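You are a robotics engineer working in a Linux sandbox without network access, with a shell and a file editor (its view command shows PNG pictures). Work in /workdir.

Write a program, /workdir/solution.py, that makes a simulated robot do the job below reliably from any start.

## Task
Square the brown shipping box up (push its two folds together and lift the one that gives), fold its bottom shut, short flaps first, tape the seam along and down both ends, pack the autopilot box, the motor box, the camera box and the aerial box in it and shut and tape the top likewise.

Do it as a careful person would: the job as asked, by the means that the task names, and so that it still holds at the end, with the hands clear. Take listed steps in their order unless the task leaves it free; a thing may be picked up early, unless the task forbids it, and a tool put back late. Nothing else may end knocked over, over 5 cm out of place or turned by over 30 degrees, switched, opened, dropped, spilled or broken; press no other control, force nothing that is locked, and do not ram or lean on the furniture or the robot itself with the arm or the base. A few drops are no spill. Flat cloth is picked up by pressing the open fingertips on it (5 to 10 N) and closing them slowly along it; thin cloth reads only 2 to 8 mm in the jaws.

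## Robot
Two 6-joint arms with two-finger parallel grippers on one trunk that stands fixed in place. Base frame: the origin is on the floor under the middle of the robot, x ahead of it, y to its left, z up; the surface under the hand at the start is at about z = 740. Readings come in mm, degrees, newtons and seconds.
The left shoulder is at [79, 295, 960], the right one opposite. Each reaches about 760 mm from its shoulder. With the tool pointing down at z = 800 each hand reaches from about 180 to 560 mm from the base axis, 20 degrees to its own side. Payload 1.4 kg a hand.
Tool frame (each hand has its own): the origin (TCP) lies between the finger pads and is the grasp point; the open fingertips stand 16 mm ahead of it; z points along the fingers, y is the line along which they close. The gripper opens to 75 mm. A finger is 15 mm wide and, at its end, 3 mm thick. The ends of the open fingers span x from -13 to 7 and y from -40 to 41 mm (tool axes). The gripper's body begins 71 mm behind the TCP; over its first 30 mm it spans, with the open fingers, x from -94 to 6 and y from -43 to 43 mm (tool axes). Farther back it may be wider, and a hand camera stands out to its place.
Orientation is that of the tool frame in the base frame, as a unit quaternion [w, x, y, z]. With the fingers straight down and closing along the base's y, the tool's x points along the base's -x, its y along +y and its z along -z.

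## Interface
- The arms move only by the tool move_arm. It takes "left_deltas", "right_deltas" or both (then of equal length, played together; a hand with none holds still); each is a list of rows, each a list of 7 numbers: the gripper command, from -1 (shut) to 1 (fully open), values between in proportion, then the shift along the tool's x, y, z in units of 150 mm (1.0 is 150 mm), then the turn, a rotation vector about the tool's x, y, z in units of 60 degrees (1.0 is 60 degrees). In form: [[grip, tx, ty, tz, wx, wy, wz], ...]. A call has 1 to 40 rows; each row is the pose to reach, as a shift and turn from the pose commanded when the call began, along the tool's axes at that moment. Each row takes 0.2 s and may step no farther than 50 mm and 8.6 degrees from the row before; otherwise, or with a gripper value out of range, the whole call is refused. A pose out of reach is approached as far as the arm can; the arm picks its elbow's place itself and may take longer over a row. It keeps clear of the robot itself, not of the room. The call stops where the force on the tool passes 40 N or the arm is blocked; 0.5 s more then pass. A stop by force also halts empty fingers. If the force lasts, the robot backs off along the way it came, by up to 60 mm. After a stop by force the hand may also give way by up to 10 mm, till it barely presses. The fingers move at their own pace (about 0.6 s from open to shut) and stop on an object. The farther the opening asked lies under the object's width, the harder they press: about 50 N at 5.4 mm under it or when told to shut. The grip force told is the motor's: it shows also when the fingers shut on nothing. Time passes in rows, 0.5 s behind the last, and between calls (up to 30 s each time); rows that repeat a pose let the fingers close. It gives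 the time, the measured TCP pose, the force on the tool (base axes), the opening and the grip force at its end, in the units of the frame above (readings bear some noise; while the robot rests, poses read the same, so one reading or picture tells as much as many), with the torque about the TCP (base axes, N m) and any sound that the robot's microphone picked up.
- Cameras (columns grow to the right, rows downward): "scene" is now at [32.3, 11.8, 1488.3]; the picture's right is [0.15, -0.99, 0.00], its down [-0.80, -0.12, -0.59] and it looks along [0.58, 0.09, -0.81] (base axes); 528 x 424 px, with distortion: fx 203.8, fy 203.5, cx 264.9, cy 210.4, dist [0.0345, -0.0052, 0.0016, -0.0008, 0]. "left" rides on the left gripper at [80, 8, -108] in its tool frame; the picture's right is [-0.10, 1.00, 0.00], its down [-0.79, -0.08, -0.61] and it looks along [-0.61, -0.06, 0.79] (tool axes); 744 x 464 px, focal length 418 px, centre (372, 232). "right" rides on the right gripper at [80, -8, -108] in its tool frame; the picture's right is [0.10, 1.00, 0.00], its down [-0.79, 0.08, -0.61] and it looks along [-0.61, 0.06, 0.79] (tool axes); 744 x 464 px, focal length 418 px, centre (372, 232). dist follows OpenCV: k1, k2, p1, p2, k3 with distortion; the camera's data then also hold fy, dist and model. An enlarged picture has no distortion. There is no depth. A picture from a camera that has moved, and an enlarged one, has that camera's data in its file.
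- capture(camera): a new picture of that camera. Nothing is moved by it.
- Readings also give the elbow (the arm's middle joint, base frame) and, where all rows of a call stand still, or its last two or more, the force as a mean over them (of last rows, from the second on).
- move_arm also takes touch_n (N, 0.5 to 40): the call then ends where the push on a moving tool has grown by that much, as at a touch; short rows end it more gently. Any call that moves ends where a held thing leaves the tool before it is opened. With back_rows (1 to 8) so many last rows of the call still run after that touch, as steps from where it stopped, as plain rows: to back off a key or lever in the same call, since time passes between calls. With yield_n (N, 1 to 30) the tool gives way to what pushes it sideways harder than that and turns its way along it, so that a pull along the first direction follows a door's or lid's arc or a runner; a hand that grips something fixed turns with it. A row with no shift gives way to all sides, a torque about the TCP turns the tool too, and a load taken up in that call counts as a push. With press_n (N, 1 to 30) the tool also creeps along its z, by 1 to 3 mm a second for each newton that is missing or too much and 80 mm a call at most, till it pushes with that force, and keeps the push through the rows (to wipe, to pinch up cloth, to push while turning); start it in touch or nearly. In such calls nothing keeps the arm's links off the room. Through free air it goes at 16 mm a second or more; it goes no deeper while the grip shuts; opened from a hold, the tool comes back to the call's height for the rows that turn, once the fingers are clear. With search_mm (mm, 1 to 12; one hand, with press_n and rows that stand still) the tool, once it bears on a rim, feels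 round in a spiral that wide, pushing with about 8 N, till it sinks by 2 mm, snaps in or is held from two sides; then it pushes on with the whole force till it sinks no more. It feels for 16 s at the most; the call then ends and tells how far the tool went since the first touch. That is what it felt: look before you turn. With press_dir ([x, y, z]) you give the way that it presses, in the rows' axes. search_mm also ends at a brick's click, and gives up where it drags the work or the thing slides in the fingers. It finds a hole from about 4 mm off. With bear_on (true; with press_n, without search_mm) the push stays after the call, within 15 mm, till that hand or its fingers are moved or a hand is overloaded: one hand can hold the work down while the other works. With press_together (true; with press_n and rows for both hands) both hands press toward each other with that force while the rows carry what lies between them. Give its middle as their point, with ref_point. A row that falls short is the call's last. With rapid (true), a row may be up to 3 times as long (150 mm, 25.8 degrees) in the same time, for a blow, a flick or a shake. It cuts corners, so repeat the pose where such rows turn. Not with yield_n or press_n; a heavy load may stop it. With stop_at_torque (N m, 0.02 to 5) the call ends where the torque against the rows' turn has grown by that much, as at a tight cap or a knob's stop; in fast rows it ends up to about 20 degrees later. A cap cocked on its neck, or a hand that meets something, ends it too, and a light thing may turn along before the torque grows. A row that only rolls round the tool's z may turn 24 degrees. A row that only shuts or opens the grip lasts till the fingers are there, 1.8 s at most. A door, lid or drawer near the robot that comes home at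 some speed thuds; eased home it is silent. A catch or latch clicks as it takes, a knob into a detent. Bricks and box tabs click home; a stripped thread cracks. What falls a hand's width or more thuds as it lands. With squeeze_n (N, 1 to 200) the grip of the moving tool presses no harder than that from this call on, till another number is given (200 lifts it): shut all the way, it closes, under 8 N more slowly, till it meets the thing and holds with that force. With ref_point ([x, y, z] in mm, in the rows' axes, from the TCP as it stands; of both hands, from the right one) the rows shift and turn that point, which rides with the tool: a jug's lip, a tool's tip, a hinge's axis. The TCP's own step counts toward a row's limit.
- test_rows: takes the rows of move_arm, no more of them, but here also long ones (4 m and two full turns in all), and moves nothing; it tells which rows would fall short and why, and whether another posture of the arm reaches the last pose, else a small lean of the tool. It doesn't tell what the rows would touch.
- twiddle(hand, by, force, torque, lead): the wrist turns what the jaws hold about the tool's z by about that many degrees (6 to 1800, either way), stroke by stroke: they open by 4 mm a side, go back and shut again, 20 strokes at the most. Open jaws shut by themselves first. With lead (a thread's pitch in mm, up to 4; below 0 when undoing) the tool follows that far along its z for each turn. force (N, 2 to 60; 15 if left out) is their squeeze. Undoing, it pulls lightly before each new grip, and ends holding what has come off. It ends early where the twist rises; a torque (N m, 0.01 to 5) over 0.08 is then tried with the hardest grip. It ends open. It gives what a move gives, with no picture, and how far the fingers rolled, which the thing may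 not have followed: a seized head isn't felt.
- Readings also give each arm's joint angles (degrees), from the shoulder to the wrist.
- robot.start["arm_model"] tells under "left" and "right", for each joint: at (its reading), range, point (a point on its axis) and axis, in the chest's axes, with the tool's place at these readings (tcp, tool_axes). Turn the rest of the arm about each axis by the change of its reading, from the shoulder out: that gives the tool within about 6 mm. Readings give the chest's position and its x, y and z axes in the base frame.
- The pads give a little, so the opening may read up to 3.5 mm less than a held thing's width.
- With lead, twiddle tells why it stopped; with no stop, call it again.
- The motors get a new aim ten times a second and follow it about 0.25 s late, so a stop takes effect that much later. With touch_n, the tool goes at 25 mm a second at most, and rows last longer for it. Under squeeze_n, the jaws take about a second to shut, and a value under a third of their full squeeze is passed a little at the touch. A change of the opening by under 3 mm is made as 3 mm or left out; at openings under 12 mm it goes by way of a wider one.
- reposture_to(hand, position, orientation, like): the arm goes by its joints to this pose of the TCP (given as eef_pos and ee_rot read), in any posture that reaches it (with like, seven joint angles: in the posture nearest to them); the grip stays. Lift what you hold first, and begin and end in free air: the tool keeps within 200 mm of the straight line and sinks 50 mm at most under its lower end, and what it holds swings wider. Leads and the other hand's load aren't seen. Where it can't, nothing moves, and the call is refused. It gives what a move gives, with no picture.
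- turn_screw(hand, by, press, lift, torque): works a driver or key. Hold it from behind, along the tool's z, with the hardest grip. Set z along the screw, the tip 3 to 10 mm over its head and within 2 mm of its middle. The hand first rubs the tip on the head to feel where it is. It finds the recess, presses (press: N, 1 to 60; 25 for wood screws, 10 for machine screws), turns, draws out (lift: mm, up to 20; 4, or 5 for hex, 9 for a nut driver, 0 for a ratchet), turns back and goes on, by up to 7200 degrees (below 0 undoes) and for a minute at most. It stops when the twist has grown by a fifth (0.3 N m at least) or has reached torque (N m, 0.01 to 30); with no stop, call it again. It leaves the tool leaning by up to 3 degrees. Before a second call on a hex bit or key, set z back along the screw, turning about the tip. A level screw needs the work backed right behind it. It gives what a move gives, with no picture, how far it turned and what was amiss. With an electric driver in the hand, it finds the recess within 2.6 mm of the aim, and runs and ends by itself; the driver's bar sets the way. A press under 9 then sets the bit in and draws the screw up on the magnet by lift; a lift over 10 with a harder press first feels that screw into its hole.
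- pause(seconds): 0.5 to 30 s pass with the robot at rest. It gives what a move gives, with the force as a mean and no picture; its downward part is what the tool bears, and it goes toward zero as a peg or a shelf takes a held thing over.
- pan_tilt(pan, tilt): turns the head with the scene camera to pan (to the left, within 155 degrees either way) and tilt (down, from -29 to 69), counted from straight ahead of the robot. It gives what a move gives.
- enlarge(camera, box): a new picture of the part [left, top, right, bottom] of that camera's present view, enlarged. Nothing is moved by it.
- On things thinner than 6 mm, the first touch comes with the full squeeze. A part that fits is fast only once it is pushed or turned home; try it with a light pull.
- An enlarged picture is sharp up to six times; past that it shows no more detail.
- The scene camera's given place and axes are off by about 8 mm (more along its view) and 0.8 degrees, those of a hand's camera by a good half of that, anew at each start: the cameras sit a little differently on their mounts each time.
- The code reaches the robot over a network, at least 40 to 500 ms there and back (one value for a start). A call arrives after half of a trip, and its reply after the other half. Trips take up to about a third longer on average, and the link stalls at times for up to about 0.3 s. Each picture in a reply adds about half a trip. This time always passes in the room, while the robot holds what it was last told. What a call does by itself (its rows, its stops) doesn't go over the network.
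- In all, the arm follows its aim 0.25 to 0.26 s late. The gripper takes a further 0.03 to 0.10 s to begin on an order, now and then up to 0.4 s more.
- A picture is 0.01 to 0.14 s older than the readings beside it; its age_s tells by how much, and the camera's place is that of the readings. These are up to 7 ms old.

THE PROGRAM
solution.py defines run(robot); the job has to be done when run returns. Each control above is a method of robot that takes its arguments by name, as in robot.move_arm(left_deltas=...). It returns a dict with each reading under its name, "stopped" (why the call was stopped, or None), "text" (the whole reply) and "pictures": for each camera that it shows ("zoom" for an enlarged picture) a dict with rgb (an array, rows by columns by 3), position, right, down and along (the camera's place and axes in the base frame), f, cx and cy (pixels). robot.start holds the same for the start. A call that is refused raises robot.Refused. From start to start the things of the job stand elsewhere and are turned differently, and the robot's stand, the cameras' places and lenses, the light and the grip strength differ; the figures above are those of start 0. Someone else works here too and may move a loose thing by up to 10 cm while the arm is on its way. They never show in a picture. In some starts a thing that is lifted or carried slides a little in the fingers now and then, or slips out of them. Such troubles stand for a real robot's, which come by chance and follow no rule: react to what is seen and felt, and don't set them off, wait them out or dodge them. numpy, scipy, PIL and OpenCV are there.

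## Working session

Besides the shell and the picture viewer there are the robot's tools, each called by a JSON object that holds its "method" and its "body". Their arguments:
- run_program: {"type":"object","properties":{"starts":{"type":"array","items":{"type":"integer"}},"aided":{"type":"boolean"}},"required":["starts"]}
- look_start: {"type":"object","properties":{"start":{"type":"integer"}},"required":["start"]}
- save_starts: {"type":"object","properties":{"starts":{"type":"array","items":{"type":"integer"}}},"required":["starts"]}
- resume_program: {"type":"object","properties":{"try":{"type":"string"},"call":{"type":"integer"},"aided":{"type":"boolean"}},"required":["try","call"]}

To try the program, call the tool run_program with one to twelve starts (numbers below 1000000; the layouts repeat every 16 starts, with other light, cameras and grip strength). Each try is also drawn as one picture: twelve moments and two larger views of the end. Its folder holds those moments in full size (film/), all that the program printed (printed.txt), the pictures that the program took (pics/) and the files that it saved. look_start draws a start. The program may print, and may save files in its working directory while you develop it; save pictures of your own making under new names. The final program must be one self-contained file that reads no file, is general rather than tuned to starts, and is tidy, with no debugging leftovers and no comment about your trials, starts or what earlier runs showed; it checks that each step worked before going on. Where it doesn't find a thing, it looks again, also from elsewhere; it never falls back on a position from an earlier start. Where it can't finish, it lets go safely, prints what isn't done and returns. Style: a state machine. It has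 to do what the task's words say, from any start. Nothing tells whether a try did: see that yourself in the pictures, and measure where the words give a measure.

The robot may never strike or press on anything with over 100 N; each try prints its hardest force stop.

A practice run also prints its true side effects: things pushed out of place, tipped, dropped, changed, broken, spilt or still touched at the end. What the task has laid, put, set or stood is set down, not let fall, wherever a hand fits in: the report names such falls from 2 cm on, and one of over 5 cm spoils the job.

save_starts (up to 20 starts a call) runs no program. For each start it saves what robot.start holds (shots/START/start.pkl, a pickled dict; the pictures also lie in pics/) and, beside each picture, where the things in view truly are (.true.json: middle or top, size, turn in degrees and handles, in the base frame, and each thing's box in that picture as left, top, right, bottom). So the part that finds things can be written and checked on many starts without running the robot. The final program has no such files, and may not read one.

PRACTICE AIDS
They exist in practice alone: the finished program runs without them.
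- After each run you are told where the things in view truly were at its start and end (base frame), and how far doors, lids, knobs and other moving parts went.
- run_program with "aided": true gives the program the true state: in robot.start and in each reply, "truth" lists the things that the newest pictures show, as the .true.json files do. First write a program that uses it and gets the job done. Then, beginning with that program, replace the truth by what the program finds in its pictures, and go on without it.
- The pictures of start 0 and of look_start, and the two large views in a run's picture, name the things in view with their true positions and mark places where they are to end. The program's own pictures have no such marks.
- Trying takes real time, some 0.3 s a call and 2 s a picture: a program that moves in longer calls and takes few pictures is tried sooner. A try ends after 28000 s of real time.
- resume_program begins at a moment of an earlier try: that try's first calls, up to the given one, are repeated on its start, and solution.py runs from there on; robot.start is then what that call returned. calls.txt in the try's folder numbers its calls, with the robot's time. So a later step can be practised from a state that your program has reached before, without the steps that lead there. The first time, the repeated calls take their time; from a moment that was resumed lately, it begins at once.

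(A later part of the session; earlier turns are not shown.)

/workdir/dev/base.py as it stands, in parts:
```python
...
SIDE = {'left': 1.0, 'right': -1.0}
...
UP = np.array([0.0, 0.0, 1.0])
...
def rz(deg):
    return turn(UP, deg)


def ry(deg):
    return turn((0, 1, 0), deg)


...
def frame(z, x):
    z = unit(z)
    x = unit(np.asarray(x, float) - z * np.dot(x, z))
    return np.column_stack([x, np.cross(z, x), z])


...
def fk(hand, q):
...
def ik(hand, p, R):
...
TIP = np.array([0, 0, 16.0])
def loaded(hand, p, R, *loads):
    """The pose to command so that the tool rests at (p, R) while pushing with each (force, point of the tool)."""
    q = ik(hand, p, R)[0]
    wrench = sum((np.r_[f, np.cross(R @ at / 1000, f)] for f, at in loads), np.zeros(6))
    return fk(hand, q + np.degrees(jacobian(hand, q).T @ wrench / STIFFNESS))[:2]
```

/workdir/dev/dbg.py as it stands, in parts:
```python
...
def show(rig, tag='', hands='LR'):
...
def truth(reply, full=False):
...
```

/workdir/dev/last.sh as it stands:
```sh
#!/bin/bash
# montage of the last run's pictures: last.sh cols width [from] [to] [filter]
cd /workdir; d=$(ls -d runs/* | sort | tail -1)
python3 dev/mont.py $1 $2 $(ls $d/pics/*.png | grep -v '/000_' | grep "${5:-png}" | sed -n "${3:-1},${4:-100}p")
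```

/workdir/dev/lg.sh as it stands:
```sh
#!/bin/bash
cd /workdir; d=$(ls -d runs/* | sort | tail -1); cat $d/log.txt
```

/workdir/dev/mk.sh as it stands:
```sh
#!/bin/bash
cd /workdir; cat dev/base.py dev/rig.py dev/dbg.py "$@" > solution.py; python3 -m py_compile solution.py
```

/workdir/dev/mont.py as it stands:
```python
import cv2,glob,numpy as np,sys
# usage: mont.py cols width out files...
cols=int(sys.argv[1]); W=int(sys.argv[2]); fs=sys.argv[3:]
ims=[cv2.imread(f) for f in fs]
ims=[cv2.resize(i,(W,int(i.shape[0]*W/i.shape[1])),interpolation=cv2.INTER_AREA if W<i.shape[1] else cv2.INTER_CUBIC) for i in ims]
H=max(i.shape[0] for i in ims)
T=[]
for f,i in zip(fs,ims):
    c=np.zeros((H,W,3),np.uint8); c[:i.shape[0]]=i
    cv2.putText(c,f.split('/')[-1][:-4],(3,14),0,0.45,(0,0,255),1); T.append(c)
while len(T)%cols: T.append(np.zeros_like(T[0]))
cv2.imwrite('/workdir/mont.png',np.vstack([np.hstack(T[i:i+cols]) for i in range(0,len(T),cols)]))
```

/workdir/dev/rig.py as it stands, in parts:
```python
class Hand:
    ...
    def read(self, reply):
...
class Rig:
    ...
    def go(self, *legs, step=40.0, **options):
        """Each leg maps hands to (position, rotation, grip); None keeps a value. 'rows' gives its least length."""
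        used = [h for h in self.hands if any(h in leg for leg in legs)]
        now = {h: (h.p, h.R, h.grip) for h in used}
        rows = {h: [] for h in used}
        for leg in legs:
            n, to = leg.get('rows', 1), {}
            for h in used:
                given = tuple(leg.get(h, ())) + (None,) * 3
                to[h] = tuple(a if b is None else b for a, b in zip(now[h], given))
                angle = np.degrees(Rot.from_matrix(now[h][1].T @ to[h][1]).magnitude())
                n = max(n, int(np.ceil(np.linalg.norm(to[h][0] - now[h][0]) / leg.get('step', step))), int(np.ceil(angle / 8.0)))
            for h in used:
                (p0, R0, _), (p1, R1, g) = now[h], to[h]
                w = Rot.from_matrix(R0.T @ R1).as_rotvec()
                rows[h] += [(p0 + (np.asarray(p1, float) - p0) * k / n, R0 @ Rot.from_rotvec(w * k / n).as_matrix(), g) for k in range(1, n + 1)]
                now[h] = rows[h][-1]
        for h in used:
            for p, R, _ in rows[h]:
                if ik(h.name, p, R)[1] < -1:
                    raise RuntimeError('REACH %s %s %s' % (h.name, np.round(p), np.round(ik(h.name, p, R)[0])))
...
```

View /workdir/mont.png

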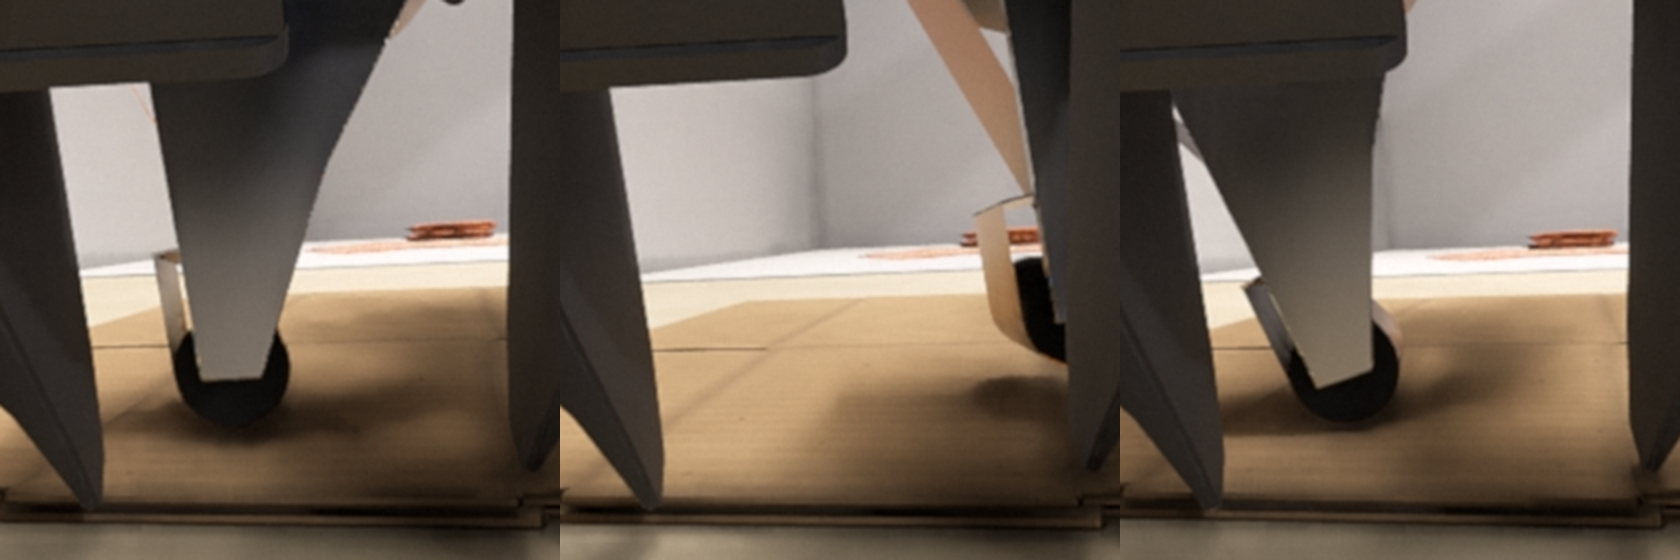

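```bash
cd /workdir
cat > dev/e1.py <<'E'

def run(robot):
    rig = Rig(robot); L, R = rig.hands
    robot.pan_tilt(pan=-5, tilt=58)
    def pic(tag):
        show(rig,tag); return truth(robot.enlarge(camera='scene', box=[145, 110, 385, 300]))
    T = truth(robot.start)
    B = rz(T['B']['yaw']); A = np.array(T['B']['centre'][:2]+[740.]) - B@[110,0,0]
    v=-4; tl=45; tr=-3; hr=2
    RL = B@ry(-tl)@frame([0,0,-1],[0,-1,0]); RR = B@ry(tr)@frame([0,0,-1],[0,-1,0])
    dz = {L:0, R:0}
    def l(p, F=(0,0,0)): return loaded('left', A+B@p-RL@TIP+UP*dz[L], RL, (B@np.array(F,float),TIP)) + (-1,)
    def r(p, F=(0,0,0), RR=RR): return loaded('right', A+B@p-RR@TIP+UP*dz[R], RR, (B@np.array(F,float),TIP)) + (-1,)
    rig.go({L: l([-14,v,60]), R: r([388,v,60])}, {L: l([-14,v,15]), R: r([388,v,15])}, {L: l([-14,v,-3],[0,0,-3]), R: r([388,v,-3],[0,0,-5]), 'step':8})
    for h in (L,R): dz[h] = np.clip((h.pos+h.rot@TIP)[2]-740,-8,8)
    a = (B.T@(L.pos+L.rot@TIP-A))[0]
    def leg(f, h):
        return {L: l([a,v,0],[f,0,-2-0.15*f]), R: r([a+376,v,h], [-f,0,0]), 'step':12}
    rig.go({R: r([388,v,hr+4])}, {R: r([a+376,v,hr+2], [-2,0,0]), 'step':8}, leg(4,hr+1))
    rig.go(leg(8,hr), leg(8,hr+22), leg(17,hr+22)); pic('open')
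    def arc(th, f):
        w = np.array([np.cos(np.radians(th)),0,np.sin(np.radians(th))])
        tip = np.array([a+223,v,0])+150*w+[4,0,-np.interp(th,[10,90],[4,18])]; F=np.array([-f,0,0])
        return {R: r(tip,F,B@ry(np.interp(th,[30,100],[-3,10]))@frame([0,0,-1],[0,-1,0])), L: l([a,v,0],[f,0,-2-0.15*f]), 'step':15}
    rig.go(arc(20,12),arc(35,8),arc(55,5),arc(75,3),arc(90,2),arc(105,2),arc(120,2)); pic('120')
    rig.go(arc(105,1),arc(90,0),arc(75,0),arc(60,0),arc(40,0),{L:l([a-15,v,70]),R:r([a+370,v,120])}); T=pic('rest')
    c = A+B@[110+a,0,0]
    def clamp(h,c,th,gap,f=0,lean=35,cam=1):
        n=B@[SIDE[h.name],0,0]; d=B@rz(90)@ry(th)@[1,0,0]
        Rr=frame(n*np.cos(np.radians(lean))+d*np.sin(np.radians(lean)),d*cam)
        return loaded(h.name,c-n*(112+gap)-Rr@TIP,Rr,(n*f,TIP))+(1,)
    rig.go({L:clamp(L,c+UP*110,38,20),R:clamp(R,c+UP*110,38,130)},{L:clamp(L,c+UP*75,38,0),R:clamp(R,c+UP*58,38,115)}); pic('ready')
    rig.go({R:clamp(R,c+UP*62,38,50),'step':15},{L:clamp(L,c+UP*75,38,0,6),R:clamp(R,c+UP*75,38,0,6),'step':12}); pic('clamped')
    def both(dx,z,th,f=6,gap=0): return {h:clamp(h,c+B@[0,dx,z],th,gap,f) for h in (L,R)}
    rig.go(both(0,120,38),both(-15,165,60),both(-30,170,83)); pic('mid')
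    rig.go(both(-45,165,105),both(-60,145,128),{**both(-60,124,128),'step':8}); pic('down')
    rig.go({**both(-60,124,128,0,0),'rows':3},{**both(-60,124,128,0,25),'step':12}); pic('released')
E
dev/mk.sh dev/e1.py; python3 dev/fake.py 2>&1 | tail -3
```

```text
  File "/workdir/solution.py", line 168, in go
    raise RuntimeError('REACH %s %s %s' % (h.name, np.round(p), np.round(ik(h.name, p, R)[0])))
RuntimeError: REACH right [ 426. -299.  856.] [ -23.   20.  136.    8.   22. -130.]
```

```bash
cd /workdir && python3 - <<'E'
s=open('dev/rig.py').read()
a=s.index('        for leg in legs:'); b=s.index('        for h in used:\n            for p, R, _ in rows[h]')
s=s[:a]+'''        for leg in legs:
            to = {h: tuple(a if b is None else b for a, b in zip(now[h], tuple(leg.get(h, ())) + (None,) * 3)) for h in used}
            ways = {h: way(h.name, now[h], to[h], leg.get('swing', False)) for h in used}
            n = max([leg.get('rows', 1)] + [rows_needed(w, leg.get('step', step)) for w in ways.values()])
            for h in used:
                rows[h] += [ways[h](k / n) + (to[h][2],) for k in range(1, n + 1)]
                now[h] = rows[h][-1]
'''+s[b:]
s='''def way(hand, start, end, swing):
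    """The pose at each fraction of a leg: on a straight line, or with the joints turning evenly."""
    (p0, R0), (p1, R1) = start[:2], end[:2]
    if swing:
        q0, q1 = ik(hand, p0, R0)[0], ik(hand, p1, R1)[0]
        return lambda s: fk(hand, q0 + (q1 - q0) * s)[:2]
    w = Rot.from_matrix(R0.T @ R1).as_rotvec()
    return lambda s: (p0 + (np.asarray(p1, float) - p0) * s, R0 @ Rot.from_rotvec(w * s).as_matrix())


def rows_needed(poses, step):
    marks = [poses(s) for s in np.linspace(0, 1, 9)]
    pace = max(max(np.linalg.norm(b[0] - a[0]) / step, np.degrees(Rot.from_matrix(a[1].T @ b[1]).magnitude()) / 7.8)
               for a, b in zip(marks, marks[1:]))
    return int(np.ceil(8 * pace))


'''+s
open('dev/rig.py','w').write(s)
s=open('dev/e1.py').read()
s=s.replace("R:clamp(R,c+UP*110,38,130)}","R:clamp(R,c+UP*110,38,130),'swing':1}")
open('dev/e1.py','w').write(s)
E
dev/mk.sh dev/e1.py; python3 dev/fake.py 2>&1 | tail -3
```

```text
  File "/workdir/solution.py", line 180, in go
    raise RuntimeError('REACH %s %s %s' % (h.name, np.round(p), np.round(ik(h.name, p, R)[0])))
RuntimeError: REACH right [ 429. -300.  846.] [ -22.   21.  134.   10.   25. -124.]
```

```bash
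cd /workdir && cat > dev/k2.py <<'E'
import sys; sys.path.insert(0,'dev')
from base import *
np.set_printoptions(precision=0, suppress=True, linewidth=170)
def clamp(hand,c,th,lean,cam,yaw=0):
    s=SIDE[hand]; n=rz(yaw)@np.array([0,-s,0.]); d=rz(yaw)@ry(th)@[1,0,0]
    z=n*np.cos(np.radians(lean))+d*np.sin(np.radians(lean))
    R=frame(z,d*cam)
    return c-n*112-R@TIP,R
for cam in (1,-1):
  for lean in (35,50):
    for th in (38,60):
      print(cam,lean,th,[ik('right',*clamp('right',np.array([433,y,800]),th,lean,cam))[0] for y in (0,-60,-130,-190)])
E
python3 dev/k2.py
```

```text
1 35 38 [array([ 14.,  36., 151., -68.,  46., -78.]), array([  1.,  33., 152., -58.,  36., -89.]), array([ -14.,   30.,  146.,  -30.,   25., -111.]), array([ -26.,   33.,  133.,    6.,   21., -138.])]
1 35 60 [array([ 12.,  26., 138., -27.,  42., -75.]), array([  1.,  25., 137., -13.,  35., -89.]), array([ -12.,   27.,  129.,   12.,   31., -111.]), array([ -23.,   33.,  118.,   35.,   30., -132.])]
1 50 38 [array([ 23.,  30., 153., -63.,  70., -75.]), array([ 10.,  28., 157., -61.,  59., -82.]), array([ -6.,  25., 156., -50.,  45., -95.]), array([ -20.,   24.,  150.,  -31.,   36., -110.])]
1 50 60 [array([ 20.,  21., 138., -20.,  62., -70.]), array([  9.,  18., 140., -14.,  55., -81.]), array([ -5.,  18., 138.,  -2.,  48., -96.]), array([ -16.,   21.,  131.,   12.,   44., -111.])]
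-1 35 38 [array([  2.,  49., 136., -58.,  37.,  92.]), array([ -8.,  47., 133., -43.,  29.,  79.]), array([-20.,  46., 124., -12.,  22.,  56.]), array([-29.,  51., 109.,  20.,  21.,  32.])]
-1 35 60 [array([  2.,  43., 128., -23.,  36.,  93.]), array([ -8.,  43., 123.,  -5.,  32.,  77.]), array([-19.,  47., 112.,  21.,  30.,  55.]), array([-28.,  53.,  99.,  42.,  31.,  39.])]
-1 50 38 [array([  7.,  41., 145., -61.,  56.,  95.]), array([ -5.,  39., 145., -53.,  46.,  86.]), array([-18.,  38., 139., -36.,  37.,  72.]), array([-28.,  39., 130., -15.,  32.,  56.])]
-1 50 60 [array([  7.,  33., 134., -21.,  54.,  97.]), array([ -4.,  32., 132., -11.,  48.,  85.]), array([-16.,  35., 125.,   4.,  44.,  69.]), array([-26.,  39., 116.,  20.,  42.,  56.])]
```

```bash
cd /workdir && sed -i 's/38,130),/38,130,0,50),/; s/38,115)}/38,115,0,50)}/; s/c+UP\*62,38,50)/c+UP*62,38,50,0,40)/' dev/e1.py && dev/mk.sh dev/e1.py; python3 dev/fake.py 2>&1 | tail -1
```

```text
RuntimeError: REACH right [ 382. -150.  900.] [  4.  45.  80.  90.  28. -86.]
```

```bash
cd /workdir && sed -i 's/,38,/,34,/g; s/,38)/,34)/g; s/,128/,124/g; s/both(-60/both(-65/g; s/both(-65,145/both(-65,140/' dev/e1.py && dev/mk.sh dev/e1.py; python3 dev/fake.py 2>&1 | tail -1
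```

```text
dry ok
```

{"method": "run_program", "body": {"starts": [3], "aided": true}}

```text
start 3: the program ran to its end; ended at 34 s after 19 calls; force stops 1, the hardest at 40 N; side effects: spares carton back is still touched; picture: runs/023_start3/film.png
truly, at the start (base frame, mm): brown shipping box middle [433.0, -64.0, 742.0], turned -90.0 degrees; autopilot box middle [334.0, 151.0, 755.0], turned 113.0 degrees; brown shipping box inside top [389.0, -64.0, 818.0], turned -90.0 degrees; motor box middle [576.0, 230.0, 760.0], turned 79.0 degrees; camera box middle [478.0, 144.0, 757.0], turned 5.0 degrees; aerial box middle [615.0, 132.0, 755.0], turned -86.0 degrees; brown shipping box front bottom flap middle [344.0, -64.0, 742.0], turned to 0.0 degrees (shut 90.0, open 0.0); brown shipping box left bottom flap middle [348.0, -29.0, 748.0], turned to 0.0 degrees (shut 90.0, open 0.0); brown shipping box back bottom flap middle [344.0, -214.0, 751.0], turned to 0.0 degrees (shut 90.0, open 0.0); brown shipping box left wall middle [433.0, -29.0, 748.0], turned to 2.0 degrees (shut 90.0, open 0.0); brown shipping box back wall middle [433.0, -214.0, 751.0], turned to 178.0 degrees (shut 90.0, open 0.0); brown shipping box left top flap middle [518.0, -29.0, 748.0], turned to 0.0 degrees (shut 90.0, open 0.0); brown shipping box front top flap middle [522.0, -64.0, 742.0], turned to 0.0 degrees (shut 90.0, open 0.0); brown shipping box back top flap middle [522.0, -214.0, 751.0], turned to 0.0 degrees (shut 90.0, open 0.0)
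truly, at the end (base frame, mm): brown shipping box middle [392.0, 2.0, 742.0], turned -90.0 degrees; autopilot box middle [333.0, 166.0, 755.0], turned 109.0 degrees; brown shipping box inside top [347.0, 2.0, 818.0], turned -90.0 degrees; motor box middle [576.0, 230.0, 760.0], turned 79.0 degrees; camera box middle [490.0, 181.0, 757.0], turned 8.0 degrees; aerial box middle [615.0, 132.0, 755.0], turned -86.0 degrees; brown shipping box back wall middle [392.0, -119.0, 834.0], turned to 143.8 degrees (shut 90.0, open 0.0); brown shipping box right wall middle [392.0, -170.0, 787.0], turned to 36.2 degrees (shut 90.0, open 0.0); brown shipping box left wall middle [392.0, 53.0, 790.0], turned to 36.2 degrees (shut 90.0, open 0.0); brown shipping box back bottom flap middle [303.0, -119.0, 834.0], turned to 0.0 degrees (shut 90.0, open 0.0); brown shipping box right bottom flap middle [307.0, -169.0, 787.0], turned to 1.2 degrees (shut 90.0, open 0.0); brown shipping box left bottom flap middle [307.0, 52.0, 789.0], turned to 0.5 degrees (shut 90.0, open 0.0); brown shipping box right top flap middle [477.0, -170.0, 786.0], turned to -0.0 degrees (shut 90.0, open 0.0); brown shipping box back top flap middle [481.0, -119.0, 835.0], turned to -0.8 degrees (shut 90.0, open 0.0); brown shipping box left top flap middle [477.0, 52.0, 789.0], turned to 1.4 degrees (shut 90.0, open 0.0); brown shipping box front bottom flap middle [303.0, 2.0, 742.0], turned to 0.9 degrees (shut 90.0, open 0.0)
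truly, parts that move: brown shipping box front bottom flap turns from 90 (shut) to 0 (open) degrees: 0 at the start, 0 to 1 on the way, 0.9 at the end; brown shipping box left bottom flap turns from 90 (shut) to 0 (open) degrees: 0 at the start, 0 to 0.5 on the way, 0.5 at the end; brown shipping box back bottom flap turns from 90 (shut) to 0 (open) degrees: 0 at the start, 0 to 0 on the way, 0 at the end; brown shipping box left wall turns from 90 (shut) to 0 (open) degrees: 2 at the start, 2 to 115 on the way, 36.2 at the end; brown shipping box back wall turns from 90 (shut) to 0 (open) degrees: 178 at the start, 65 to 178 on the way, 143.8 at the end; brown shipping box left top flap turns from 90 (shut) to 0 (open) degrees: 0 at the start, 0 to 1.5 on the way, 1.4 at the end; brown shipping box front top flap turns from 90 (shut) to 0 (open) degrees: 0 at the start, 0 to 0.1 on the way, 0.1 at the end; brown shipping box back top flap turns from 90 (shut) to 0 (open) degrees: 0 at the start, -0.9 to 0 on the way, -0.8 at the end
```

```bash
cd /workdir && dev/lg.sh | cut -c1-250 ; dev/last.sh 4 400 1 20 
```

```text
   B[433.0, -64.0, 742.0] y-90.0 t0; back wall=178.0 left wall=2.0 
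open t=9.5 | L [433 68 756] e[ 17 41 -14] dq[-4 -1 1 3 7 -3] F[ 2 15 3] w0 | R [ 425 -304 776] e[ 1 -73 -9] dq[-4 1 -0 0 15 -4] F[ -1 -16 -1] w0
   B[434.0, -47.0, 748.0] y-91.0 t3; back wall=178.0 left wall=2.0 
120 t=14.6 | L [440 95 753] e[14 24 4] dq[-3 -1 -1 2 3 -2] F[ 2 13 7] w0 | R [ 429 -102 878] e[ -1 -20  8] dq[ 0 -2 -0 3 6 -2] F[-0 -2 2] w0
   B[439.0, -32.0, 746.0] y-91.0 t2; back wall=65.0 left wall=115.0 right wall=115.0 
rest t=16.6 | L [437 83 753] e[0 0 0] dq[-0 -0 0 -0 -0 -0] F[ 0 -1 0] w0 | R [ 429 -140 878] e[0 0 0] dq[-0 -0 -0 0 -0 -0] F[-1 -2 0] w0 STOP stopped in row 5 (left hand): the force on the tool passed its limit at 40 N (the readings are from after th
   B[436.0, -38.0, 743.0] y-90.0 t1; back wall=80.8 left wall=99.2 right wall=99.2 
ready t=22.1 | L [424 77 821] e[-2 1 1] dq[-0 -0 0 0 -1 -0] F[-1 1 2] w75 | R [ 424 -281 804] e[ 1 5 -0] dq[ 1 1 -0 -2 -0 1] F[ 0 -1 2] w75
   B[381.0, -69.0, 742.0] y-79.0 t0; back wall=107.3 back_t=-0.9 left wall=72.7 left_t=1.5 right wall=72.7 
clamped t=25.6 | L [424 77 820] e[ 9 23 -11] dq[-2 0 1 1 5 -0] F[-0 9 3] w75 | R [ 426 -174 816] e[ 12 -21 -10] dq[-1 1 0 -2 6 1] F[-1 -8 -1] w75
   B[403.0, -48.0, 742.0] y-90.0 t0; back wall=89.8 back_t=-0.9 left wall=90.2 left_t=1.5 right wall=90.2 right_b=1.0 
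mid t=28.6 | L [396 56 932] e[-2 0 -0] dq[ 0 -1 1 -0 0 -0] F[-3 -0 -1] w75 | R [ 396 -152 926] e[-1 3 -3] dq[ 1 -1 1 -2 0 2] F[-1 0 -2] w75
   B[397.0, -14.0, 744.0] y-90.0 t1; back wall=101.1 back_t=-0.9 front_b=1.0 left wall=78.9 left_t=1.4 right wall=78.9 right_b=1.3 
down t=31.3 | L [375 58 886] e[ 1 -1 4] dq[ 0 -1 -1 0 1 -0] F[-1 -1 2] w75 | R [ 377 -150 886] e[2 6 6] dq[ 1 -1 -0 -0 -1 0] F[0 0 2] w75
   B[392.0, 2.0, 742.0] y-90.0 t0; back wall=136.3 back_t=-0.8 front_b=0.9 left wall=43.7 left_t=1.4 right_b=1.2 
released t=33.6 | L [374 98 876] e[ 0 -4 5] dq[ 0 -0 -0 -0 -1 0] F[-2 0 1] w75 | R [ 374 -190 873] e[1 8 1] dq[ 1 -0 0 -1 -2 0] F[-2 -0 1] w75
   B[392.0, 2.0, 742.0] y-90.0 t0; back wall=143.8 back_t=-0.8 front_b=0.9 left wall=36.2 left_t=1.4 right_b=1.2 
```

View /workdir/mont.png

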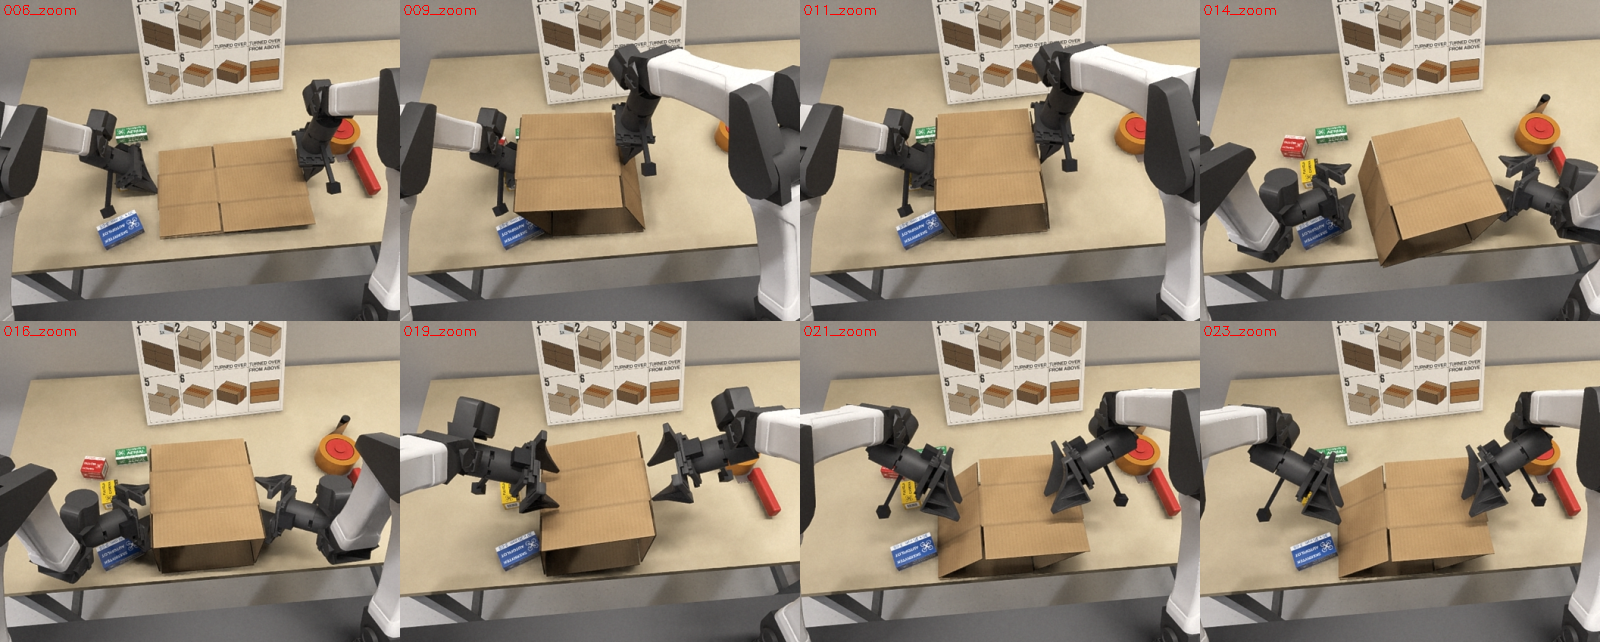

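```bash
cd /workdir && ls runs/023_start3/film; cat runs/023_start3/calls.txt | tr '\n' ';'; python3 dev/mont.py 3 530 $(ls runs/023_start3/film/*.png | sed -n '7,12p')
```

```text
00_0s.png
01_7s.png
02_7s.png
03_15s.png
04_15s.png
05_22s.png
06_22s.png
07_29s.png
08_29s.png
09_34s.png
10_34s.png
11_34s.png
1 1.2 s pan_tilt;2 4.7 s move_arm;3 7.1 s move_arm;4 9.5 s move_arm;5 9.7 s enlarge;6 14.6 s move_arm;7 14.8 s enlarge;8 16.6 s move_arm;9 16.9 s enlarge;10 22.1 s move_arm;11 22.4 s enlarge;12 25.6 s move_arm;13 25.9 s enlarge;14 28.6 s move_arm;15 28.8 s enlarge;16 31.3 s move_arm;17 31.5 s enlarge;18 33.6 s move_arm;19 33.8 s enlarge;
```

View /workdir/mont.png

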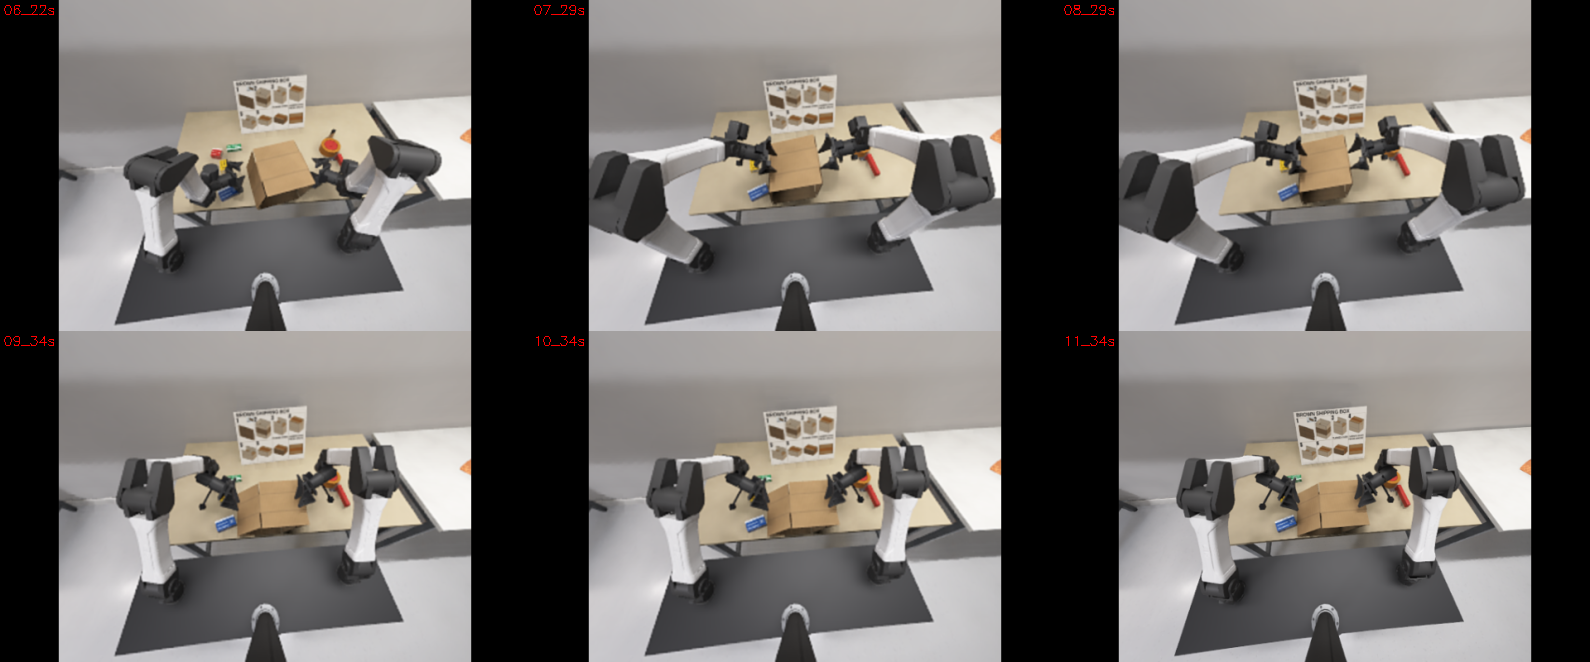

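```bash
cd /workdir && cat > dev/e3.py <<'E'

def run(robot):
    rig = Rig(robot); L, R = rig.hands
    def pic(tag):
        show(rig,tag); return truth(robot.enlarge(camera='scene', box=[185, 130, 345, 260]))
    B = rz(-90); c=np.array([433,-49,740.])
    def clamp(h,c,th,gap,f=0,lean=35,cam=1):
        n=B@[SIDE[h.name],0,0]; d=B@rz(90)@ry(th)@[1,0,0]
        Rr=frame(n*np.cos(np.radians(lean))+d*np.sin(np.radians(lean)),d*cam)
        return loaded(h.name,c-n*(112+gap)-Rr@TIP,Rr,(n*f,TIP))+(1,)
    def both(dx,z,th,f=6,gap=0): return {h:clamp(h,c+B@[0,dx,z],th,gap,f) for h in (L,R)}
    for h,v in both(0,75,34).items(): h.p,h.R,h.grip=v
    robot.capture(camera='left'); robot.capture(camera='right')
    for dx,z,th in ((0,90,34),(0,105,34),(0,120,34),(-5,135,42),(-10,150,50),(-15,165,60),(-30,170,83)):
        rig.go(both(dx,z,th)); pic(str(z))
E
dev/mk.sh dev/e3.py
```

```text
(no output)
```

{"method": "resume_program", "body": {"try": "023_start3", "call": 12, "aided": true}}

```text
start 3: the program ran to its end; ended at 37 s after 16 calls; force stops 1, the hardest at 40 N; side effects: none; picture: runs/024_start3/film.png
truly, at the start (base frame, mm): brown shipping box middle [433.0, -64.0, 742.0], turned -90.0 degrees; autopilot box middle [334.0, 151.0, 755.0], turned 113.0 degrees; brown shipping box inside top [389.0, -64.0, 818.0], turned -90.0 degrees; motor box middle [576.0, 230.0, 760.0], turned 79.0 degrees; camera box middle [478.0, 144.0, 757.0], turned 5.0 degrees; aerial box middle [615.0, 132.0, 755.0], turned -86.0 degrees; brown shipping box front bottom flap middle [344.0, -64.0, 742.0], turned to 0.0 degrees (shut 90.0, open 0.0); brown shipping box left bottom flap middle [348.0, -29.0, 748.0], turned to 0.0 degrees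 (shut 90.0, open 0.0); brown shipping box back bottom flap middle [344.0, -214.0, 751.0], turned to 0.0 degrees (shut 90.0, open 0.0); brown shipping box left wall middle [433.0, -29.0, 748.0], turned to 2.0 degrees (shut 90.0, open 0.0); brown shipping box back wall middle [433.0, -214.0, 751.0], turned to 178.0 degrees (shut 90.0, open 0.0); brown shipping box left top flap middle [518.0, -29.0, 748.0], turned to 0.0 degrees (shut 90.0, open 0.0); brown shipping box front top flap middle [522.0, -64.0, 742.0], turned to 0.0 degrees (shut 90.0, open 0.0); brown shipping box back top flap middle [522.0, -214.0, 751.0], turned to 0.0 degrees (shut 90.0, open 0.0)
truly, at the end (base frame, mm): brown shipping box middle [393.0, -6.0, 742.0], turned -89.0 degrees; autopilot box middle [334.0, 163.0, 755.0], turned 110.0 degrees; motor box middle [576.0, 230.0, 760.0], turned 79.0 degrees; camera box middle [490.0, 181.0, 757.0], turned 8.0 degrees; brown shipping box back wall middle [394.0, -58.0, 886.0], turned to 110.6 degrees (shut 90.0, open 0.0); brown shipping box left wall middle [393.0, 80.0, 815.0], turned to 69.4 degrees (shut 90.0, open 0.0); brown shipping box right wall middle [395.0, -144.0, 813.0], turned to 69.4 degrees (shut 90.0, open 0.0); brown shipping box back bottom flap middle [305.0, -59.0, 886.0], turned to 0.0 degrees (shut 90.0, open 0.0); brown shipping box back top flap middle [483.0, -57.0, 886.0], turned to -0.8 degrees (shut 90.0, open 0.0); brown shipping box left bottom flap middle [308.0, 78.0, 814.0], turned to 0.5 degrees (shut 90.0, open 0.0); brown shipping box right bottom flap middle [310.0, -144.0, 813.0], turned to 1.2 degrees (shut 90.0, open 0.0); brown shipping box left top flap middle [477.0, 80.0, 814.0], turned to 1.4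 degrees (shut 90.0, open 0.0); brown shipping box right top flap middle [480.0, -143.0, 813.0], turned to -0.0 degrees (shut 90.0, open 0.0); brown shipping box front bottom flap middle [305.0, -7.0, 742.0], turned to 0.9 degrees (shut 90.0, open 0.0); brown shipping box front top flap middle [482.0, -5.0, 742.0], turned to 0.1 degrees (shut 90.0, open 0.0); red tape gun middle [525.0, -443.0, 769.0], turned 4.0 degrees
truly, parts that move: brown shipping box front bottom flap turns from 90 (shut) to 0 (open) degrees: 0 at the start, 0 to 1 on the way, 0.9 at the end; brown shipping box left bottom flap turns from 90 (shut) to 0 (open) degrees: 0 at the start, 0 to 0.5 on the way, 0.5 at the end; brown shipping box back bottom flap turns from 90 (shut) to 0 (open) degrees: 0 at the start, 0 to 0 on the way, 0 at the end; brown shipping box left wall turns from 90 (shut) to 0 (open) degrees: 2 at the start, 2 to 115 on the way, 69.4 at the end; brown shipping box back wall turns from 90 (shut) to 0 (open) degrees: 178 at the start, 65 to 178 on the way, 110.6 at the end; brown shipping box left top flap turns from 90 (shut) to 0 (open) degrees: 0 at the start, 0 to 1.5 on the way, 1.4 at the end; brown shipping box front top flap turns from 90 (shut) to 0 (open) degrees: 0 at the start, 0 to 0.1 on the way, 0.1 at the end; brown shipping box back top flap turns from 90 (shut) to 0 (open) degrees: 0 at the start, -0.9 to 0 on the way, -0.8 at the end
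```

```bash
cd /workdir && dev/lg.sh | cut -c1-250 ; dev/last.sh 3 530 1 6 
```

```text
90 t=27.3 | L [425 78 829] e[ 10 25 -18] dq[-2 1 1 1 5 -0] F[-0 7 -2] w75 | R [ 429 -172 833] e[ 15 -19 -9] dq[-1 2 -0 -3 6 1] F[ 1 -6 -3] w75
   B[405.0, -46.0, 751.0] y-89.0 t5; back wall=95.1 back_t=-0.9 left wall=84.9 left_t=1.4 right wall=84.9 right_b=1.0 
105 t=28.6 | L [427 77 849] e[ 12 23 -13] dq[-2 1 1 0 5 -0] F[ 1 6 -2] w75 | R [ 430 -171 848] e[ 16 -18 -8] dq[-1 2 -0 -4 6 1] F[ 1 -6 -2] w75
   B[406.0, -42.0, 758.0] y-89.0 t9; back wall=103.0 back_t=-0.9 left wall=77.1 left_t=1.4 right wall=77.1 right_b=1.1 
120 t=30.1 | L [425 76 863] e[ 11 22 -14] dq[-2 1 1 1 4 -1] F[-0 5 -4] w75 | R [ 429 -168 866] e[ 15 -15 -5] dq[-1 2 -0 -4 5 1] F[ 1 -6 -2] w75
   B[405.0, -41.0, 767.0] y-89.0 t13; back wall=107.6 back_t=-0.9 left wall=72.4 left_t=1.4 right wall=72.4 right_b=1.1 
135 t=31.6 | L [416 64 884] e[ 4 10 -10] dq[-1 1 0 -0 2 -1] F[ 0 2 -4] w75 | R [ 416 -156 883] e[ 6 -2 -6] dq[ 0 2 1 -5 2 2] F[ 1 -1 -3] w75
   B[406.0, -35.0, 792.0] y-85.0 t27; back wall=125.7 back_t=-0.9 left wall=54.3 left_t=1.4 right wall=54.3 right_b=1.7 
150 t=33.2 | L [407 58 903] e[-1 3 -8] dq[-0 1 1 -1 1 0] F[-1 1 -2] w75 | R [ 409 -153 896] e[ 2 1 -9] dq[ 1 1 1 -4 1 2] F[-3 -1 -2] w75
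   B[405.0, -34.0, 796.0] y-86.0 t30; back wall=128.4 back_t=-0.9 left wall=51.6 left_t=1.4 right wall=51.6 right_b=1.5 
165 t=34.7 | L [404 57 918] e[-3 2 -9] dq[ 0 1 1 -0 1 -0] F[-0 0 -1] w75 | R [ 404 -153 913] e[-1 1 -9] dq[ 1 1 2 -3 1 2] F[ 0 -0 -3] w75
   B[403.0, -30.0, 797.0] y-87.0 t30; back wall=129.0 back_t=-0.9 left wall=51.0 left_t=1.4 right wall=51.0 right_b=1.4 
170 t=36.4 | L [395 56 932] e[-3 -0 -1] dq[ 0 -1 1 -0 0 -0] F[-4 1 -0] w75 | R [ 396 -151 927] e[-1 4 -2] dq[ 1 -1 2 -3 0 1] F[-4 2 -1] w75
   B[393.0, -6.0, 742.0] y-89.0 t0; back wall=110.6 back_t=-0.8 front_b=0.9 left wall=69.4 left_t=1.4 right wall=69.4 right_b=1.2 
```

View /workdir/mont.png

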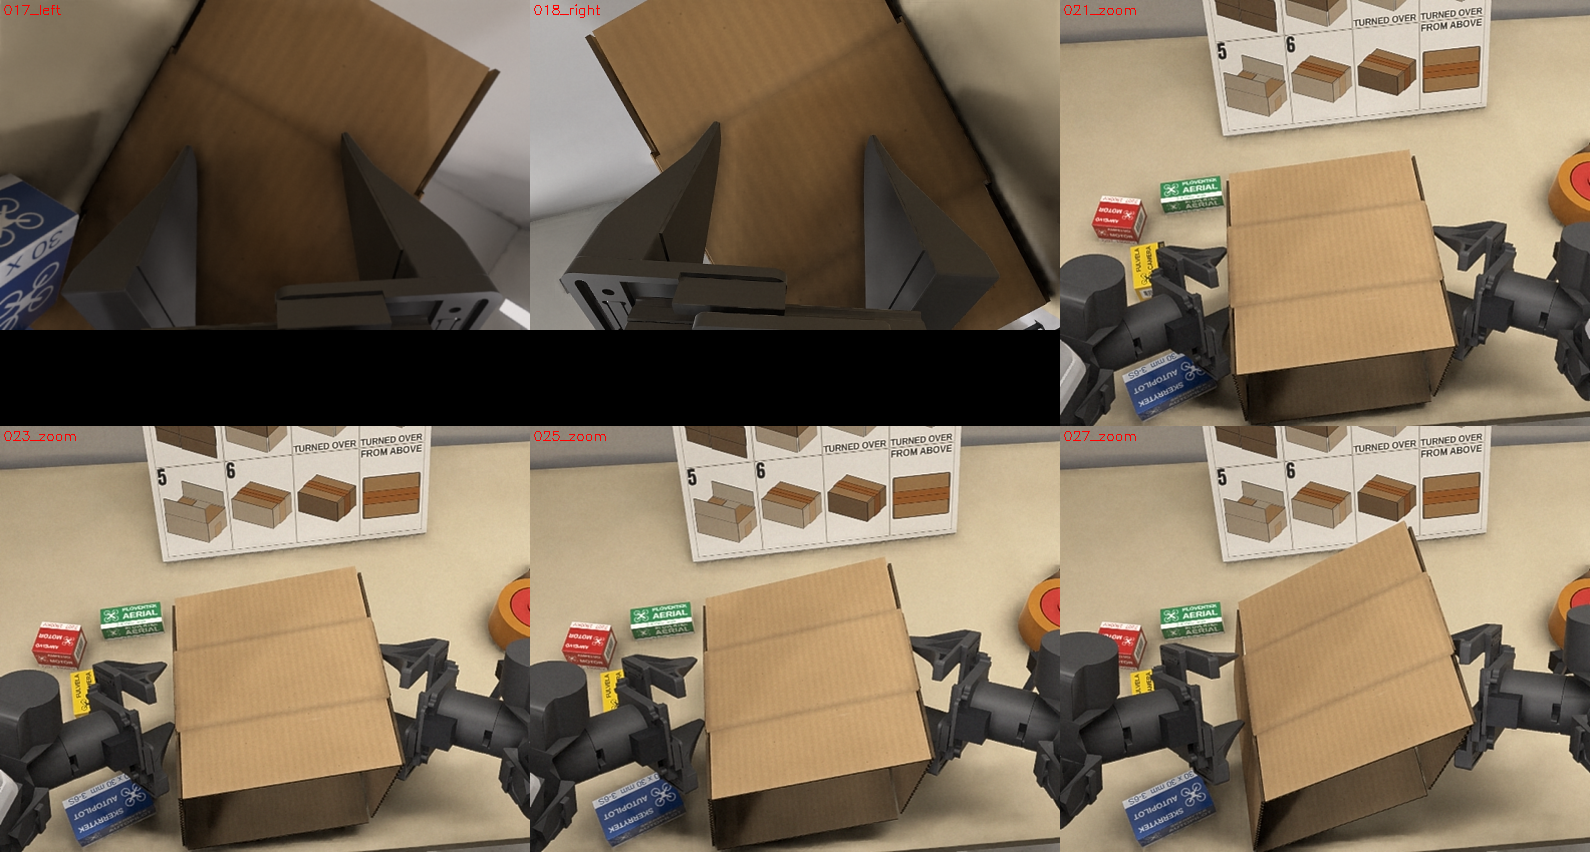

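```bash
cd /workdir
cat > dev/e1.py <<'E'

def run(robot):
    rig = Rig(robot); L, R = rig.hands
    robot.pan_tilt(pan=-15, tilt=58)
    def pic(tag):
        show(rig,tag); return truth(robot.enlarge(camera='scene', box=[145, 110, 385, 300]))
    T = truth(robot.start)
    B = rz(T['B']['yaw']); A = np.array(T['B']['centre'][:2]+[740.]) - B@[110,0,0]
    v=-4; tl=25; tr=-3; hr=2
    D = B@frame([0,0,-1],[0,-1,0])
    RL = B@ry(-tl)@B.T@D; RR = B@ry(tr)@B.T@D
    dz = {L:0, R:0}
    def l(p, F=(0,0,0), RL=RL): return loaded('left', A+B@p-RL@TIP+UP*dz[L], RL, (B@np.array(F,float),TIP)) + (-1,)
    def r(p, F=(0,0,0), RR=RR): return loaded('right', A+B@p-RR@TIP+UP*dz[R], RR, (B@np.array(F,float),TIP)) + (-1,)
    def two(u,z,f,fu=0): return {L:l([50+u,0,z],[fu,0,-f],D), R:r([290+u,0,z],[fu,0,-f],D)}
    rig.go(two(0,50,0),{**two(0,5,0),'step':15},{**two(0,5,5),'rows':2},{**two(70,5,5,2),'step':15},{**two(70,5,0),'rows':2},two(70,60,0))
    T = pic('dragged')
    B = rz(T['B']['yaw']); A = np.array(T['B']['centre'][:2]+[740.]) - B@[110,0,0]
    rig.go({L: l([-14,v,60]), R: r([388,v,60])}, {L: l([-14,v,15]), R: r([388,v,15])}, {L: l([-14,v,-3],[0,0,-3]), R: r([388,v,-3],[0,0,-5]), 'step':8})
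    for h in (L,R): dz[h] = np.clip((h.pos+h.rot@TIP)[2]-740,-8,8)
    a = (B.T@(L.pos+L.rot@TIP-A))[0]
    def leg(f, h):
        return {L: l([a,v,0],[f,0,-2-0.15*f]), R: r([a+376,v,h], [-f,0,0]), 'step':12}
    rig.go({R: r([388,v,hr+4])}, {R: r([a+376,v,hr+2], [-2,0,0]), 'step':8}, leg(4,hr+1))
    rig.go(leg(8,hr), leg(8,hr+22), leg(17,hr+22)); pic('open')
    def arc(th, f, left=True):
        w = np.array([np.cos(np.radians(th)),0,np.sin(np.radians(th))]); n = np.array([-w[2],0,w[0]]); b=np.array([a+223,v,0])
        if th<=90: tip = b+150*w+[4,0,-np.interp(th,[10,90],[4,18])]; F=np.array([-f,0,0])
        else: tip = b+130*w-4*n; F=f*n
        d = {R: r(tip,F,B@ry(np.interp(th,[30,100],[-3,10]))@B.T@D), 'step':15}
        if left: d[L]=l([a,v,0],[f,0,-0.3*f])
        return d
    rig.go(arc(20,12),arc(35,8),arc(55,5),arc(75,3),arc(90,2)); pic('90')
    rig.go(arc(75,0),arc(60,0),arc(40,0),arc(25,0),{L:l([a-15,v,120])}); T=pic('rest')
    RP = rz(-35)@ry(-40)@frame([0,0,-1],[-1,0,0])
    a = (B.T@(np.array(T['B']['centre'])-A))[0]-113; v0=(B.T@(np.array(T['B']['centre'])-A))[1]
    rig.go({L:l([a+20,v0-160,90],RL=RP),'swing':1},{L:l([a+90,v0-150,40],RL=RP)},{L:l([a+100,v0-112,15],RL=RP),'step':20},{L:l([a+100,v0-112,2],[0,0,-10],RP),'step':10}); pic('pin')
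    for mx in (120,140,160):
        rig.go(*[arc(th,2,False) for th in range(40,mx+1,20)]); pic('over')
        rig.go(*[arc(th,0,False) for th in range(mx-20,39,-20)]); pic('rest')
E
dev/mk.sh dev/e1.py; python3 dev/fake.py 2>&1 | tail -1
```

```text
RuntimeError: REACH left [413. -65. 743.] [42. 87. 15. 77. 89. 42.]
```

```bash
cd /workdir && sed -i 's/L:l(\[50+u,0,z\],\[fu,0,-f\],D)/L:l([30+u,0,z],[fu,0,-f])/' dev/e1.py && dev/mk.sh dev/e1.py; python3 dev/fake.py 2>&1 | tail -1
```

```text
dry ok
```

{"method": "run_program", "body": {"starts": [3], "aided": true}}

```text
start 3: the program ran to its end; ended at 57 s after 25 calls; force stops 0; side effects: none; picture: runs/025_start3/film.png
truly, at the start (base frame, mm): brown shipping box middle [433.0, -64.0, 742.0], turned -90.0 degrees; autopilot box middle [334.0, 151.0, 755.0], turned 113.0 degrees; brown shipping box inside top [389.0, -64.0, 818.0], turned -90.0 degrees; motor box middle [576.0, 230.0, 760.0], turned 79.0 degrees; camera box middle [478.0, 144.0, 757.0], turned 5.0 degrees; aerial box middle [615.0, 132.0, 755.0], turned -86.0 degrees; brown shipping box front bottom flap middle [344.0, -64.0, 742.0], turned to 0.0 degrees (shut 90.0, open 0.0); brown shipping box left bottom flap middle [348.0, -29.0, 748.0], turned to 0.0 degrees (shut 90.0, open 0.0); brown shipping box back bottom flap middle [344.0, -214.0, 751.0], turned to 0.0 degrees (shut 90.0, open 0.0); brown shipping box left wall middle [433.0, -29.0, 748.0], turned to 2.0 degrees (shut 90.0, open 0.0); brown shipping box back wall middle [433.0, -214.0, 751.0], turned to 178.0 degrees (shut 90.0, open 0.0); brown shipping box left top flap middle [518.0, -29.0, 748.0], turned to 0.0 degrees (shut 90.0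, open 0.0); brown shipping box front top flap middle [522.0, -64.0, 742.0], turned to 0.0 degrees (shut 90.0, open 0.0); brown shipping box back top flap middle [522.0, -214.0, 751.0], turned to 0.0 degrees (shut 90.0, open 0.0)
truly, at the end (base frame, mm): brown shipping box middle [439.0, -96.0, 742.0], turned -90.0 degrees; autopilot box middle [334.0, 151.0, 755.0], turned 113.0 degrees; brown shipping box inside top [395.0, -96.0, 819.0], turned -90.0 degrees; motor box middle [576.0, 230.0, 760.0], turned 79.0 degrees; camera box middle [478.0, 144.0, 757.0], turned 5.0 degrees; aerial box middle [615.0, 132.0, 755.0], turned -86.0 degrees; brown shipping box back wall middle [439.0, -245.0, 751.0], turned to 178.0 degrees (shut 90.0, open 0.0); brown shipping box left bottom flap middle [354.0, -61.0, 748.0], turned to 0.1 degrees (shut 90.0, open 0.0); brown shipping box back bottom flap middle [351.0, -246.0, 751.0], turned to 0.2 degrees (shut 90.0, open 0.0); brown shipping box front bottom flap middle [350.0, -96.0, 742.0], turned to -0.0 degrees (shut 90.0, open 0.0); brown shipping box back top flap middle [528.0, -245.0, 751.0], turned to 0.2 degrees (shut 90.0, open 0.0); red tape gun middle [525.0, -443.0, 769.0], turned 4.0 degrees; brown shipping box left wall middle [439.0, -60.0, 748.0], turned to 2.0 degrees (shut 90.0, open 0.0); brown shipping box front top flap middle [528.0, -95.0, 742.0], turned to -0.0 degrees (shut 90.0, open 0.0); brown shipping box left top flap middle [524.0, -60.0, 748.0], turned to 0.1 degrees (shut 90.0, open 0.0)
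truly, parts that move: brown shipping box front bottom flap turns from 90 (shut) to 0 (open) degrees: 0 at the start, 0 to 0.1 on the way, -0 at the end; brown shipping box left bottom flap turns from 90 (shut) to 0 (open) degrees: 0 at the start, 0 to 0.1 on the way, 0.1 at the end; brown shipping box back bottom flap turns from 90 (shut) to 0 (open) degrees: 0 at the start, 0 to 0.2 on the way, 0.2 at the end; brown shipping box left wall turns from 90 (shut) to 0 (open) degrees: 2 at the start, 2 to 2 on the way, 2 at the end; brown shipping box back wall turns from 90 (shut) to 0 (open) degrees: 178 at the start, 178 to 178 on the way, 178 at the end; brown shipping box left top flap turns from 90 (shut) to 0 (open) degrees: 0 at the start, 0 to 0.1 on the way, 0.1 at the end; brown shipping box front top flap turns from 90 (shut) to 0 (open) degrees: 0 at the start, 0 to 0.1 on the way, -0 at the end; brown shipping box back top flap turns from 90 (shut) to 0 (open) degrees: 0 at the start, 0 to 0.2 on the way, 0.2 at the end
```

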